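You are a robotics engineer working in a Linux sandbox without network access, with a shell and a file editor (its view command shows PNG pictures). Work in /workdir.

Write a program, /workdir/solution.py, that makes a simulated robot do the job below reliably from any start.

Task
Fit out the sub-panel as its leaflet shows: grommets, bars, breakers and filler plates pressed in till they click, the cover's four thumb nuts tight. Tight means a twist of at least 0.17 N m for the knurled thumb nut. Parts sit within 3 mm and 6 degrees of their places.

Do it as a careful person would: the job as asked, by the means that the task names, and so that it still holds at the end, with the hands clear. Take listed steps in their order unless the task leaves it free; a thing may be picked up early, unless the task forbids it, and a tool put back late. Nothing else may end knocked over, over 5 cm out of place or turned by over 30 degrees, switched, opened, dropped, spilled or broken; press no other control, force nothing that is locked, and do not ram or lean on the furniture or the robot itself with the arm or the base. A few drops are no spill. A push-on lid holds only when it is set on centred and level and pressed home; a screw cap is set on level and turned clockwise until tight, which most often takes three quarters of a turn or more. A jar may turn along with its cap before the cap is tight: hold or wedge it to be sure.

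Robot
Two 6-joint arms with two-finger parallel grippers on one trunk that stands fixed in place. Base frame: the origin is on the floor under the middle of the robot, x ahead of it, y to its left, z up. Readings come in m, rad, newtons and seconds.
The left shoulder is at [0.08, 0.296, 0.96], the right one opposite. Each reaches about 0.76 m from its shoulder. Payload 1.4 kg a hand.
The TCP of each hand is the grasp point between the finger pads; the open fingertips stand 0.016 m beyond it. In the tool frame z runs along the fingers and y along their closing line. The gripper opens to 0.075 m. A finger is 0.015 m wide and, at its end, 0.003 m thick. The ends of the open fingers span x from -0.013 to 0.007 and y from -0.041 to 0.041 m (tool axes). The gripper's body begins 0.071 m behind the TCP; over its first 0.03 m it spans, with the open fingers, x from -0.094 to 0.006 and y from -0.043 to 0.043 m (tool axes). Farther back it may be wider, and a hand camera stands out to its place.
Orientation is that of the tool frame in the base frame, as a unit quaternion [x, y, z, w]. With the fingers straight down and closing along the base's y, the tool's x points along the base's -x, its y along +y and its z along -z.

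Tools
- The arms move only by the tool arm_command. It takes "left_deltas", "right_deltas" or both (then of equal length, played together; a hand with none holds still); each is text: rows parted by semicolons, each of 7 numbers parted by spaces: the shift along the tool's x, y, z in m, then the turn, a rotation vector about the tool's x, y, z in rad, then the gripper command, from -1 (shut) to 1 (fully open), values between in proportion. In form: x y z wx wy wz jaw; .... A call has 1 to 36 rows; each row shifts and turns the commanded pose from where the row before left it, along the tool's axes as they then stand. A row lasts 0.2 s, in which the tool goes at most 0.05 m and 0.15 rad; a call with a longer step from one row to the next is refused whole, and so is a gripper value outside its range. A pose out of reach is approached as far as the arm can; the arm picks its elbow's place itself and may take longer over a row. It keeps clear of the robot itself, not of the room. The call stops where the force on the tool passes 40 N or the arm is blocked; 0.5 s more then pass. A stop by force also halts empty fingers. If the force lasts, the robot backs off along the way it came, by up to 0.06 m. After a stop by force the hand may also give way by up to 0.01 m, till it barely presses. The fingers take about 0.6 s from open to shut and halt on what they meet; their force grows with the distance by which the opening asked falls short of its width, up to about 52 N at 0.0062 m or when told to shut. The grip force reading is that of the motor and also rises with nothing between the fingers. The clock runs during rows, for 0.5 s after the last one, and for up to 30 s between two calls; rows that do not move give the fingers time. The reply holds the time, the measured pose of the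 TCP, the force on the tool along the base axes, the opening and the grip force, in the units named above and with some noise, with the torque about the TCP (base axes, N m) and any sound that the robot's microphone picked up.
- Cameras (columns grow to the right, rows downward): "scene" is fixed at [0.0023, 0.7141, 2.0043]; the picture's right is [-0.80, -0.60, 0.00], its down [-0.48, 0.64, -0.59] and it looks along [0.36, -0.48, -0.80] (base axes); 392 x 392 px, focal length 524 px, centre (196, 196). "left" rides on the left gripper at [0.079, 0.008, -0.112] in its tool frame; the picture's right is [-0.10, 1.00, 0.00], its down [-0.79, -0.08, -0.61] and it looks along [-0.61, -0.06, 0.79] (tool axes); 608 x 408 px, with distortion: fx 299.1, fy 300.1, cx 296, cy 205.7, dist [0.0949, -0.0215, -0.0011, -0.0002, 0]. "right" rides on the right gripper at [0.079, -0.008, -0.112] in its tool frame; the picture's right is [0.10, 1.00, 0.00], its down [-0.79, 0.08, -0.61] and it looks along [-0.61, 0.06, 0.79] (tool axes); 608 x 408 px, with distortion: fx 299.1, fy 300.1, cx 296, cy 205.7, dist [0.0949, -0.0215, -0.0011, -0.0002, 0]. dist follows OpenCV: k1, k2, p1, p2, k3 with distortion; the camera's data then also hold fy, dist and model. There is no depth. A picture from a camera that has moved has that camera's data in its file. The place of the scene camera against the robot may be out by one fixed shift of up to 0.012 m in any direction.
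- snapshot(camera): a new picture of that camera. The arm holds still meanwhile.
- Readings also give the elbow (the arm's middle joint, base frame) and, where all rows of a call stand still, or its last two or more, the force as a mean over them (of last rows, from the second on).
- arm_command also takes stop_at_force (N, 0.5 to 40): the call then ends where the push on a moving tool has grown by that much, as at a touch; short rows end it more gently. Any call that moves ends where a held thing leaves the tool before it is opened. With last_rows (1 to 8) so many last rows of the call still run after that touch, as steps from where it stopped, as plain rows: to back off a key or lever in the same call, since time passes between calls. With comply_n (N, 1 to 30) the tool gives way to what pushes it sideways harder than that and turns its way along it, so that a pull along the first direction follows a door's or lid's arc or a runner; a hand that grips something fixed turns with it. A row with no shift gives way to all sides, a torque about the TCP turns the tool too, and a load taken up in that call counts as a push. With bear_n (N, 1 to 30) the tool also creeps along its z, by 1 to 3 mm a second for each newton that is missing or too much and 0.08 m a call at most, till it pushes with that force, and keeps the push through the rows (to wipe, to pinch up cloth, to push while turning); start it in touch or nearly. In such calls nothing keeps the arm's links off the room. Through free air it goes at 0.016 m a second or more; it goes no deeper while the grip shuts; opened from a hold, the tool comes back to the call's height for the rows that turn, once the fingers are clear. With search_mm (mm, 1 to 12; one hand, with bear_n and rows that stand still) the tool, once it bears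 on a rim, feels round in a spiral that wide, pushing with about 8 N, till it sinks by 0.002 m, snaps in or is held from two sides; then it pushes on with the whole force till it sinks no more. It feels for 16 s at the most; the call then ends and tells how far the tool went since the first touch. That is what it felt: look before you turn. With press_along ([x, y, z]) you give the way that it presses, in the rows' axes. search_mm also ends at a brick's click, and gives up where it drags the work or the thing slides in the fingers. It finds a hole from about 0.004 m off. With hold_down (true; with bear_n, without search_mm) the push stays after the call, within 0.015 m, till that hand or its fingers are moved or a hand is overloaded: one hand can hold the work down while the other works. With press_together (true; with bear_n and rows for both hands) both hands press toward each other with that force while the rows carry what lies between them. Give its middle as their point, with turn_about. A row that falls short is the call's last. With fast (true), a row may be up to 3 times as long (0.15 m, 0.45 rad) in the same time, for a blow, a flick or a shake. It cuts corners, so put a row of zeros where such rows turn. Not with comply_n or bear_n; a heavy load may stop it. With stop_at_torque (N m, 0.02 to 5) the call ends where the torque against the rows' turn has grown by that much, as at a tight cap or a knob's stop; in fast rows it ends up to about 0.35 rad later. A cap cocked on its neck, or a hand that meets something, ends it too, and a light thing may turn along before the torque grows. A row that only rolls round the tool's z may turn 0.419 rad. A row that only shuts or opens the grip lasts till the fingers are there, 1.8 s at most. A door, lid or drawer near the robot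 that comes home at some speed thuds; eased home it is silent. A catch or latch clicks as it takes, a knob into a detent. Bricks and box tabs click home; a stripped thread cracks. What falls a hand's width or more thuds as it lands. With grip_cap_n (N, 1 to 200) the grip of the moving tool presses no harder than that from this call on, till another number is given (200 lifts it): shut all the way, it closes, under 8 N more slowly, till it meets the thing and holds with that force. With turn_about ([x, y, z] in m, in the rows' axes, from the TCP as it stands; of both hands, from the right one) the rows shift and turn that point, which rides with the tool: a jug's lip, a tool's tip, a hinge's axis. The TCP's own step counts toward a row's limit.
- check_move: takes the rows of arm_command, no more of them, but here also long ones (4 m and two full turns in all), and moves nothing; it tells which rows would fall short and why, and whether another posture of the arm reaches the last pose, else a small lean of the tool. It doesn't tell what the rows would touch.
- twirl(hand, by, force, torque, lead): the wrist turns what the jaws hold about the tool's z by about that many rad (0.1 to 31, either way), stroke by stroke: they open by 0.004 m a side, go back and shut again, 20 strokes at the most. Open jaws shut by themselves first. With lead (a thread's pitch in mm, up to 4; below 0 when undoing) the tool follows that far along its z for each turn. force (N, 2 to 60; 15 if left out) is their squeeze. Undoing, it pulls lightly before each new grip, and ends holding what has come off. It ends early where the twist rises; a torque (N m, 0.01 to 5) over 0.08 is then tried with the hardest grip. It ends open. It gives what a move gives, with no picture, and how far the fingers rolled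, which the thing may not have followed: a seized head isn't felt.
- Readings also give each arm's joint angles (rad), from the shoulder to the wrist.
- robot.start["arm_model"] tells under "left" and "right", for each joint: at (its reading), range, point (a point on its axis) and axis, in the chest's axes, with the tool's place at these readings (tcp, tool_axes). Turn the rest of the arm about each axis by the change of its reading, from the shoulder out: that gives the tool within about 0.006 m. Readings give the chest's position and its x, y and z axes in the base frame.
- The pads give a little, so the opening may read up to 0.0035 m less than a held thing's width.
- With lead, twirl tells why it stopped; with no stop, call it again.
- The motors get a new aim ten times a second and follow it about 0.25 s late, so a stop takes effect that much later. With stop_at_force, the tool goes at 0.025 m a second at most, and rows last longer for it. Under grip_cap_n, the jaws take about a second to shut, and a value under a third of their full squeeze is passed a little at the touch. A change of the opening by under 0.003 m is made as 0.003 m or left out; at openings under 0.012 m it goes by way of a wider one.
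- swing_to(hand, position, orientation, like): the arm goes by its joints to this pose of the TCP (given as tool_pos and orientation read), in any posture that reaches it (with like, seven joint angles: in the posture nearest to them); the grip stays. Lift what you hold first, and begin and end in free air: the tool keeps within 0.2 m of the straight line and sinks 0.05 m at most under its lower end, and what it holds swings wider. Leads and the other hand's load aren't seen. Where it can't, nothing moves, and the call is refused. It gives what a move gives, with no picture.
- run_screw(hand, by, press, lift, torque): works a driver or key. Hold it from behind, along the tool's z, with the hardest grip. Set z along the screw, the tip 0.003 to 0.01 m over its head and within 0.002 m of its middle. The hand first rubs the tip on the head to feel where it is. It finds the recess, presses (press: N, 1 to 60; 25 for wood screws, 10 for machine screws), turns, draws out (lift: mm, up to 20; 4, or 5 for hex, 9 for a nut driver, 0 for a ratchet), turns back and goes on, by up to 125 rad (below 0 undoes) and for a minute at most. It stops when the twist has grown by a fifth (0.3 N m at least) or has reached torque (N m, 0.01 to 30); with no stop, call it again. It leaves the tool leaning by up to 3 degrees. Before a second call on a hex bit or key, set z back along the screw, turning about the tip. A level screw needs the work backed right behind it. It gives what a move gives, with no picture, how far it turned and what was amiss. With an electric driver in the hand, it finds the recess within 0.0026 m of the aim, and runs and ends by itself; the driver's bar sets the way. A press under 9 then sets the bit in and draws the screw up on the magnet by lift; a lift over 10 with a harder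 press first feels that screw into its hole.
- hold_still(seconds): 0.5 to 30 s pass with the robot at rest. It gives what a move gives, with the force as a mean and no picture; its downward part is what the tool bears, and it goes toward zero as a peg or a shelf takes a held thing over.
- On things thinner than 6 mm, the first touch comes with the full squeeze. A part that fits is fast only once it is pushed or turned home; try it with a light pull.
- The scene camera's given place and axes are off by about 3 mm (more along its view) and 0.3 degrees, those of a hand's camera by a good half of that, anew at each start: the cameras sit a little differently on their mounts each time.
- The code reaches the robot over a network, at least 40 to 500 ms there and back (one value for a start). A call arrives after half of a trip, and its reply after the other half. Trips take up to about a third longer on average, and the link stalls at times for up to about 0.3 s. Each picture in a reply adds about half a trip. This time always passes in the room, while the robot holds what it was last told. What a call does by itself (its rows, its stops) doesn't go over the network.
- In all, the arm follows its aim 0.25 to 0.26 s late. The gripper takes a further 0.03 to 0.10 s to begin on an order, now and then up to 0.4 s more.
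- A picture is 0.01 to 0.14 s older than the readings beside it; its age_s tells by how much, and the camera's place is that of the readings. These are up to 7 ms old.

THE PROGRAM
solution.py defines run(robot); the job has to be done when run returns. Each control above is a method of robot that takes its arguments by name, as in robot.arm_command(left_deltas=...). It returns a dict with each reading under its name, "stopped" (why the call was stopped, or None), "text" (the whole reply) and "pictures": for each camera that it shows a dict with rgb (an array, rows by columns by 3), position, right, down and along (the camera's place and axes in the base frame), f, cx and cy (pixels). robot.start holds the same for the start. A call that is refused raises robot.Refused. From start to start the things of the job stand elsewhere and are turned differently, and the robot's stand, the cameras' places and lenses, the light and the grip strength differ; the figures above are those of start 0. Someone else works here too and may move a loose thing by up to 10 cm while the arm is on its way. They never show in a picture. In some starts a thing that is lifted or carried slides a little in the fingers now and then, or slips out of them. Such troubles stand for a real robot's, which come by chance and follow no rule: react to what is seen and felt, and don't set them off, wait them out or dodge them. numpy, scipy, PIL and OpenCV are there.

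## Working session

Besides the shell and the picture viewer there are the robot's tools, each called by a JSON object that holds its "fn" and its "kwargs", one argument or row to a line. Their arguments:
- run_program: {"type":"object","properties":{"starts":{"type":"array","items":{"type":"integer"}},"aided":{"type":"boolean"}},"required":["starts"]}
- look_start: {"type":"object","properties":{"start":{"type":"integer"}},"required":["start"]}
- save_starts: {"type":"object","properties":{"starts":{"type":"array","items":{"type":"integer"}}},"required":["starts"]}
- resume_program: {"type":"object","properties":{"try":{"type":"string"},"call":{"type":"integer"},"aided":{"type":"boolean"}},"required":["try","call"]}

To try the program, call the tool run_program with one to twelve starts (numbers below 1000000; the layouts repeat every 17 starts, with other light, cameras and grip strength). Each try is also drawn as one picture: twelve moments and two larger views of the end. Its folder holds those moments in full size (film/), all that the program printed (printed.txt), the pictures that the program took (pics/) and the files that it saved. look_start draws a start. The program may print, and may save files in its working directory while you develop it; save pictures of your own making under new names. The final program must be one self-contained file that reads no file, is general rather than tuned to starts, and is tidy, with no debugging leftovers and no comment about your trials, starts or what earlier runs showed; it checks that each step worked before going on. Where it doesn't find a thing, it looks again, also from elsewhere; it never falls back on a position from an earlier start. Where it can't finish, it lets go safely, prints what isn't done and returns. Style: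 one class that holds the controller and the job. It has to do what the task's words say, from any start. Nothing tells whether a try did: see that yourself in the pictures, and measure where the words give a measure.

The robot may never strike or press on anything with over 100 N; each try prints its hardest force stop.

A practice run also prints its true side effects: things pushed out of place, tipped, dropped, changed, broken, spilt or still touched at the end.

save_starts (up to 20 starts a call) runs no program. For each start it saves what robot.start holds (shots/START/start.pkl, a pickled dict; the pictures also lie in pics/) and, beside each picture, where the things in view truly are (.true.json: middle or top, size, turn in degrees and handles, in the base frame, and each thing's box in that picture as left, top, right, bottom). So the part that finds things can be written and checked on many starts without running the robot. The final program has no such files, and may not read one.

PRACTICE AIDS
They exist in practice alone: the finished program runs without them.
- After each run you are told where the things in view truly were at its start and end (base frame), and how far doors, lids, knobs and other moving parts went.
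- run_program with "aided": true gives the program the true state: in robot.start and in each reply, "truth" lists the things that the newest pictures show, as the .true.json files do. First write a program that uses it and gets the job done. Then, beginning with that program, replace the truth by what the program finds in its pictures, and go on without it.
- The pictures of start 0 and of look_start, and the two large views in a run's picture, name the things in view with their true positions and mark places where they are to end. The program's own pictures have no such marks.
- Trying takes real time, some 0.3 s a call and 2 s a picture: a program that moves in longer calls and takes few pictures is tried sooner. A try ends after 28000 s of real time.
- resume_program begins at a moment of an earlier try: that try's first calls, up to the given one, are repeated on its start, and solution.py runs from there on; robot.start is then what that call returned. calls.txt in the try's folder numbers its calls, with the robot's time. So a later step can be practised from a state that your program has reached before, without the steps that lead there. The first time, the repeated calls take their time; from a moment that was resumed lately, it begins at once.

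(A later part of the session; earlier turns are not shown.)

```bash
cd /workdir; for s in 10 6; do echo == $s; W=190 tools/lg 023_start$s 'settle\|travel\|panel\|view\|CHECK' | head -90; done
```

```text
== 10
 pick 30 A breaker left depth 1 value 0.20 then hand over [0.407 0.384 0.765]
 recheck 0.58 260 [-1.6 1.9 -2.3] [1. 1. 1.]
 closed 48.6 of 50.0 51.0
 held 0.63 180 [2.9 0.2 -1. 0.9 11.6 0.6]
 hand over left depth 1 value 0.35
 offered 0.55 321 [2.7 3.9 -1. 10.9 1.4 -5.3]
 closed 44.5 of 44.7 50.3
 held 0.51 294 [1.1 0.1 1.1 -1.2 22.5 7.5]
 seat right depth 0 value 0.87
 held 0.58 289 [1.3 -0. -0.5 -1.6 3.7 1.8]
 held 0.54 290 [-0.3 -0. 0.8 -1. 21.3 0.8]
 down 10 -1.0 0.5 7.8 | -0.9 0.4 7.9 | -1.7 0.8 4.0 | -0.8 2.3 3.9 | -1.3 1.1 0.9 | -1.1 2.0 1.2 | -1.1 2.0 1.0 | *-1.1 0.9 1.4 | *-1.3 1.2 1.5 |
 press 5 False [-1.7 1.7 1.7] [0.6 -0. 0.1] F [-1.5 0.4 4.1] False
 press 9 False [-2.1 2.1 1.7] [0.7 0.2 -0.2] F [-1.9 -2.3 6.2] False
 press 13 True [-1.6 2.7 0.9] [2. 1.2 0.1] F [0.5 1.6 16.1] False
 reply: {'heard': 'snap'}
 press 17 True [-1.1 5.8 -1.1] [5. 1.6 -0.] F [0.1 4.3 18.2] True
 regain [-2. -0. 2. -3. -11. -1.] None
 relaxed [-0.2 6.7 0.1] [5.4 1.4 -0.4] F [-1.9 -1.5 1.] True
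 RESULT 30 A breaker slots 1 and 2 True
 pick 20 A breaker left depth 2 value 0.07 then hand over [0.392 0.273 0.752]
 recheck 0.61 167 [-0.2 0.4 -2.7] [-0. 1. 3.]
 closed 63.5 of 65.0 51.3
 held 0.60 165 [0.3 0.1 0.5 -0.3 -17.1 4.]
 hand over left depth 2 value 0.07
 offered 0.68 201 [1.3 -3.8 -1.3 -2.8 7. 26.5]
 closed 63.5 of 65.0 50.6
 held 0.62 161 [-0. -0.2 1.9 1.9 -1.5 1.9]
 hand over right depth 2 value 0.05
 offered 0.62 207 [-0.1 2.9 -0.7 -3. -5. -0.1]
 closed 18.1 of 18.4 50.9
 held 0.61 185 [-2.1 -0.4 -1.3 1.8 28.7 -5.6]
 seat left depth 0 value 0.22
 held 0.62 187 [0.3 0.2 -1.7 -0.7 2.3 2.3]
 held 0.64 184 [0.1 0.1 -0.3 -0.1 -2.7 0.1]
 down 35 1.4 1.6 8.3 | 1.3 1.0 7.6 | 1.5 1.7 3.8 | 1.4 1.6 3.4 | -0.0 1.8 -0.8 | 0.6 2.1 -0.9 | 1.0 2.7 -1.4 | *1.1 1.4 -1.0 | *1.1 1.6 -1.1 |
 press 5 False [1.2 2. -0.8] [0.3 -0.1 0.] F [-1.1 1.3 4.3] False
 press 9 False [1.8 2.4 -0.7] [0.2 -0.2 -0.] F [-2.1 0.9 8.1] False
 press 13 False [1.4 2.7 0.] [0.3 -0.2 0.] F [3. -1.5 14.] False
 press 17 False [1.5 2.7 0.1] [0.4 -0.2 -0.2] F [1.4 -1.2 17.8] False
 reply: {'heard': 'snap'}
 press 21 True [2.1 6.4 -4.2] [4.1 -2. -0.3] F [-0.1 -1.6 23.9] True
 regain [1. 0. 4. -2. 5. 2.] None
 relaxed [2.2 7.6 -2.9] [4.3 -1.9 -0.2] F [-2.5 2.3 2.7] True
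 RESULT 20 A breaker slot 3 True
 pick cover right depth 2 value 0.33 then hand over [0.439 -0.435 0.751]
 recheck 0.61 401 [-2.8 -2. -0.] [-1. -1. 2.]
 closed 13.9 of 11.5 51.5
 held 0.64 313 [3.2 -0.4 1.2 7. 12.1 -1.1]
 hand over right depth 2 value 0.33
 offered 0.51 170 [0.4 -0.4 0.9 1.4 -0.8 3.3]
 closed 14.1 of 11.5 50.4
 held 0.63 206 [1.3 0.1 -1. 4.7 238.6 7.6]
 hand over left depth 1 value 0.52
 offered 0.69 543 [-3.4 -1.1 -1.5 -0.4 -14.7 -4.]
 closed 13.9 of 11.5 50.6
 held 0.66 378 [-1.4 -0.4 1.3 -0.6 -3.9 -1.9]
 seat right depth 0 value 0.87
 held 0.64 372 [-0. -0.2 -0.1 0.1 3.6 2.2]
 held 0.64 357 [0.4 -0. -0.5 -2.9 14.3 5.4]
 load [-1.2 -0.7 0.] [0.08 0.1 0.02] [-3. -25. -19. -25. -25. -12.]
 down 5 0.3 1.1 20.5 | 0.1 1.4 20.3 | 0.1 1.5 19.9 | *0.3 1.6 20.6 | *0.1 1.7 20.2 |
 down 5 -0.6 0.3 19.8 | -0.5 0.5 19.3 | -0.6 0.8 19.2 | *-0.7 0.9 19.4 | *-0.8 1.3 19.7 |
 down 9 2.2 -1.8 14.3 | 2.0 -1.3 7.8 | 0.8 -0.2 4.7 | -0.0 -0.3 4.0 | -0.2 -0.2 3.4 | -0.2 -0.2 3.4 | -0.2 -0.2 2.9 | *-0.5 0.6 3.4 | *-0.5 0.3 3.0 |
 RESULT cover the studs True
 pick filler plate left depth 0 value 0.60 then seat [0.531 0.486 0.75]
 recheck 0.63 114 [-1.2 0.6 -0.3] [0. 0. 39.]
 closed 10.6 of 9.4 51.0
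 held 0.44 95 [-0.4 0. -1.8 0.2 34.6 0.8]
 seat left depth 0 value 0.88
 held 0.58 97 [0.8 0. -1.5 -0.8 6. -0.6]
 held 0.65 96 [0.2 0. -1.3 0. -17.1 0.4]
 down 11 1.4 2.5 7.9 | 1.3 2.3 8.0 | 2.2 3.1 6.2 | 1.4 2.3 5.8 | 1.5 2.2 4.7 | 1.0 2.8 5.3 | 1.5 2.7 4.5 | *0.6 1.1 4.6 | *0.8 1.0 4.5 |
 press 5 False [1.3 1.2 5.1] [0.2 -0.1 -0.1] F [0.5 -0.9 6.6] False
 press 9 False [2.3 1.6 4.6] [0.2 -0.3 -0.2] F [0.5 0.6 10.8] False
 SETBACK stopped in row 10 (left hand): the arm was blocked; the commanded pose is now the measured one
 regain [-1. -8. -9. 4. -4. 0.] None
== 6
 pick 30 A breaker left depth 1 value 0.39 then hand over [0.416 0.355 0.765]
 recheck 0.75 232 [1.9 -0.6 -2.8] [0. -1. 18.]
 closed 48.8 of 50.0 60.0
 held 0.57 132 [2.6 -0.1 -0.4 0.7 -4.8 5.2]
 hand over left depth 1 value 0.42
 offered 0.73 333 [-0.5 4.6 -3.3 8. -4.9 -0.1]
 closed 44.5 of 44.7 60.3
 held 0.82 310 [0.8 -0. -0.8 -0.7 28.8 6.6]
 seat right depth 0 value 0.93
 held 0.64 309 [0.5 0.1 -0.7 -1.5 3.3 3.6]
 held 0.64 308 [0.2 -0. -0.1 0.4 1. 1.]
 down 11 -1.9 1.9 5.3 | -1.2 1.2 3.1 | -1.0 2.4 0.7 | -0.8 2.4 -0.2 | -1.1 2.5 -0.6 | -1.4 2.2 -0.5 | -1.0 2.6 -0.8 | *-0.4 2.1 -0.7 | *-0.4 2.1 -0.6 |
 press 5 False [-0.6 2.5 0.] [0.4 0. 0.1] F [1. 1.2 5.5] False
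 press 9 False [-1.5 2.5 0.9] [0.4 0.2 0.1] F [0.9 -0.2 8.6] False
 press 13 False [-1.4 3.2 1.3] [0.5 0.1 -0.] F [-0.3 -0.1 13.1] False
 press 17 False [-1. 3.2 1.9] [0.6 0.1 -0.] F [-1.7 -1.8 16.2] False
 reply: {'heard': 'snap'}
 press 21 True [0. 4.4 -1.] [2.2 1.3 0.] F [1.3 2. 25.1] True
 regain [-1. -8. 8. 0. 1. -3.] None
 relaxed [-1.4 4.9 -2.9] [2.1 1.4 -0.1] F [-1.6 -1.3 1.4] True
 RESULT 30 A breaker slots 1 and 2 True
 pick 20 A breaker left depth 1 value 0.17 then seat [0.516 0.202 0.778]
 recheck 0.51 131 [-1.6 -6.5 -0.4] [0. -0. -35.]
 closed 18.2 of 18.4 59.5
 held 0.64 183 [1. -0.3 -0.7 3.5 19.3 -8.5]
 seat left depth 0 value 0.37
 held 0.58 186 [0.5 -0.2 -1.1 2.8 4.6 -5.]
 held 0.59 183 [0.2 -0.1 -0.4 0.8 0.4 0.1]
 down 12 -0.3 -0.6 64.1 | -0.2 -0.7 59.8 | -0.2 0.8 55.6 | -0.1 0.4 54.9 | -0.6 1.1 54.3 | 0.0 1.6 54.6 | -0.0 1.4 54.7 | *-0.0 1.4 54.6 | *-0.1 1.6 54.6 |
 relaxed [-0.3 0.8 54.9] [0.2 0.3 -0.] F [2. -1.8 -0.6] False
 held 0.60 180 [0.1 0. -0.1 -0.7 -4.9 3.]
 down 6 -0.8 0.3 57.4 | -1.5 -1.2 54.4 | -0.4 0.4 54.0 | -0.7 0.6 53.9 | *-0.9 0.3 54.1 | *-0.8 0.5 54.6 |
 relaxed [0.2 0.2 54.5] [0.2 0.3 -0.] F [0. 0.5 -2.3] False
 held 0.60 182 [0.1 0. -0.3 0.3 -0.1 1.6]
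 down 8 -0.3 -0.2 59.2 | 0.2 0.5 57.1 | -0.1 -0.7 54.9 | -0.1 0.1 53.9 | 0.3 -0.3 53.9 | 0.3 -0.3 53.7 | *0.0 -0.2 54.1 | *0.5 -0.4 54.0 |
 relaxed [-1.4 -0.2 54.1] [0.1 0.2 -0.1] F [-0.8 1.2 -0.9] False
 held 0.61 184 [0.1 0. -0.2 -0. -2. 1.5]
 down 40 1.3 2.0 5.5 | 1.3 2.2 2.8 | 2.0 2.4 3.2 | 1.5 2.9 1.9 | 0.6 1.2 -0.4 | 0.9 1.7 -0.8 | 0.7 2.3 -1.4 | *0.9 2.0 -1.1 | *0.6 2.3 -0.8 |
 press 5 False [0.9 4. -0.7] [0.2 -0.1 -0.3] F [0.1 -0.2 4.5] False
 press 9 False [1.3 4.5 -0.] [0.3 -0.1 -0.2] F [1.1 0.3 8.7] False
 press 13 False [1.2 4.5 0.7] [0.2 -0. -0.2] F [0.3 0.1 12.] False
 press 17 False [0.9 4.3 0.6] [0.2 -0. -0.2] F [0. -1.1 17.5] False
 reply: {'heard': 'snap'}
 press 21 True [-1.1 4.3 -6.5] [2.7 -1.1 -0.1] F [0.1 0.2 25.6] True
 regain [-1. 5. 2. 2. 2. 5.] None
 relaxed [0.5 6.7 -3.2] [3.1 -1.4 0.2] F [-4. 2.4 0.8] True
 RESULT 20 A breaker slot 3 True
 pick cover right depth 2 value 0.33 then hand over [0.386 -0.353 0.751]
 recheck 0.59 392 [-2.4 -3.2 0.3] [-1. -2. -3.]
 closed 13.9 of 11.5 60.1
 held 0.65 325 [-1. 0.1 0.8 1.2 5.6 -1.2]
 hand over right depth 2 value 0.33
 offered 0.63 291 [1.1 3.4 -0.8 0.5 2.3 0.7]
 closed 13.9 of 11.5 60.0
 held 0.47 273 [2.6 -0.1 -1.3 1.1 43.5 2.6]
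 hand over left depth 1 value 0.55
 offered 0.65 505 [6.1 -1.9 -0.4 4.1 -21.8 14.6]
 closed 13.9 of 11.5 59.8
 held 0.63 392 [-0.5 0.1 0.1 1.4 8.9 1.4]
 seat right depth 0 value 0.93
 held 0.62 405 [-0.1 -0. -0. -1.2 3.4 2.1]
 held 0.61 408 [0. 0. -0.1 -6.1 23. 1.7]
 load [-0.6 -0.5 -0.7] [0.02 0.16 0.06] [-2. -25. -23. -25. -10. -3.]
 down 10 1.2 1.1 17.5 | 0.4 0.1 16.2 | 0.3 0.3 14.7 | -0.2 0.3 13.8 | -0.9 0.1 13.1 | -1.0 0.2 13.2 | -1.0 0.1 13.0 | *-1.0 0.1 13.3 | *-1.0 0.6 13.6 |
 down 16 -1.0 -1.0 3.7 | -1.3 -1.2 3.0 | -1.5 -1.3 2.8 | -1.3 -0.9 2.2 | -1.1 -0.8 1.8 | -1.0 -0.9 1.5 | -1.0 -0.9 1.5 | *-1.1 -0.8 1.8 | *-1.1 -0.4 1.4 |
 RESULT cover the studs True
 pick filler plate left depth 0 value 0.64 then seat [0.404 0.249 0.75]
 recheck 0.55 134 [0.7 -0.9 -1.6] [-0. 0. -32.]
 closed 10.6 of 9.4 59.6
 held 0.40 99 [-1.1 -0.3 -0.2 1. 2.5 -2.2]
 seat left depth 0 value 0.90
 held 0.70 100 [1.5 -0.3 -2.7 2. 14.2 -2.3]
 held 0.64 99 [0.5 -0.1 -1. -0. 5.9 -1.3]
 down 7 1.1 -0.7 10.6 | 2.2 0.1 10.5 | 1.7 -0.2 4.5 | 1.6 -0.2 4.4 | 3.1 1.1 4.2 | *0.8 -1.3 4.6 | *0.9 -1.0 4.6 |
 press 5 False [1.3 -0.9 4.6] [-0. -0.3 -0.1] F [-2.5 3.8 5.6] False
 press 9 False [2.1 -0.8 5.4] [-0.2 -0.2 -0.3] F [-2.1 1.9 9.7] False
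 press 13 False [1.7 -0.2 3.6] [-0. -0.2 -0.1] F [-1.6 2.5 14.] False
 press 17 True [2. 0.4 -1.] [1.4 -2. -0.2] F [1.6 -0.5 19.2] False
 SETBACK stopped in row 10 (left hand): the arm was blocked; the commanded pose is now the measured one
 regain [-1. -10. -9. 9. 1. 1.] None
```

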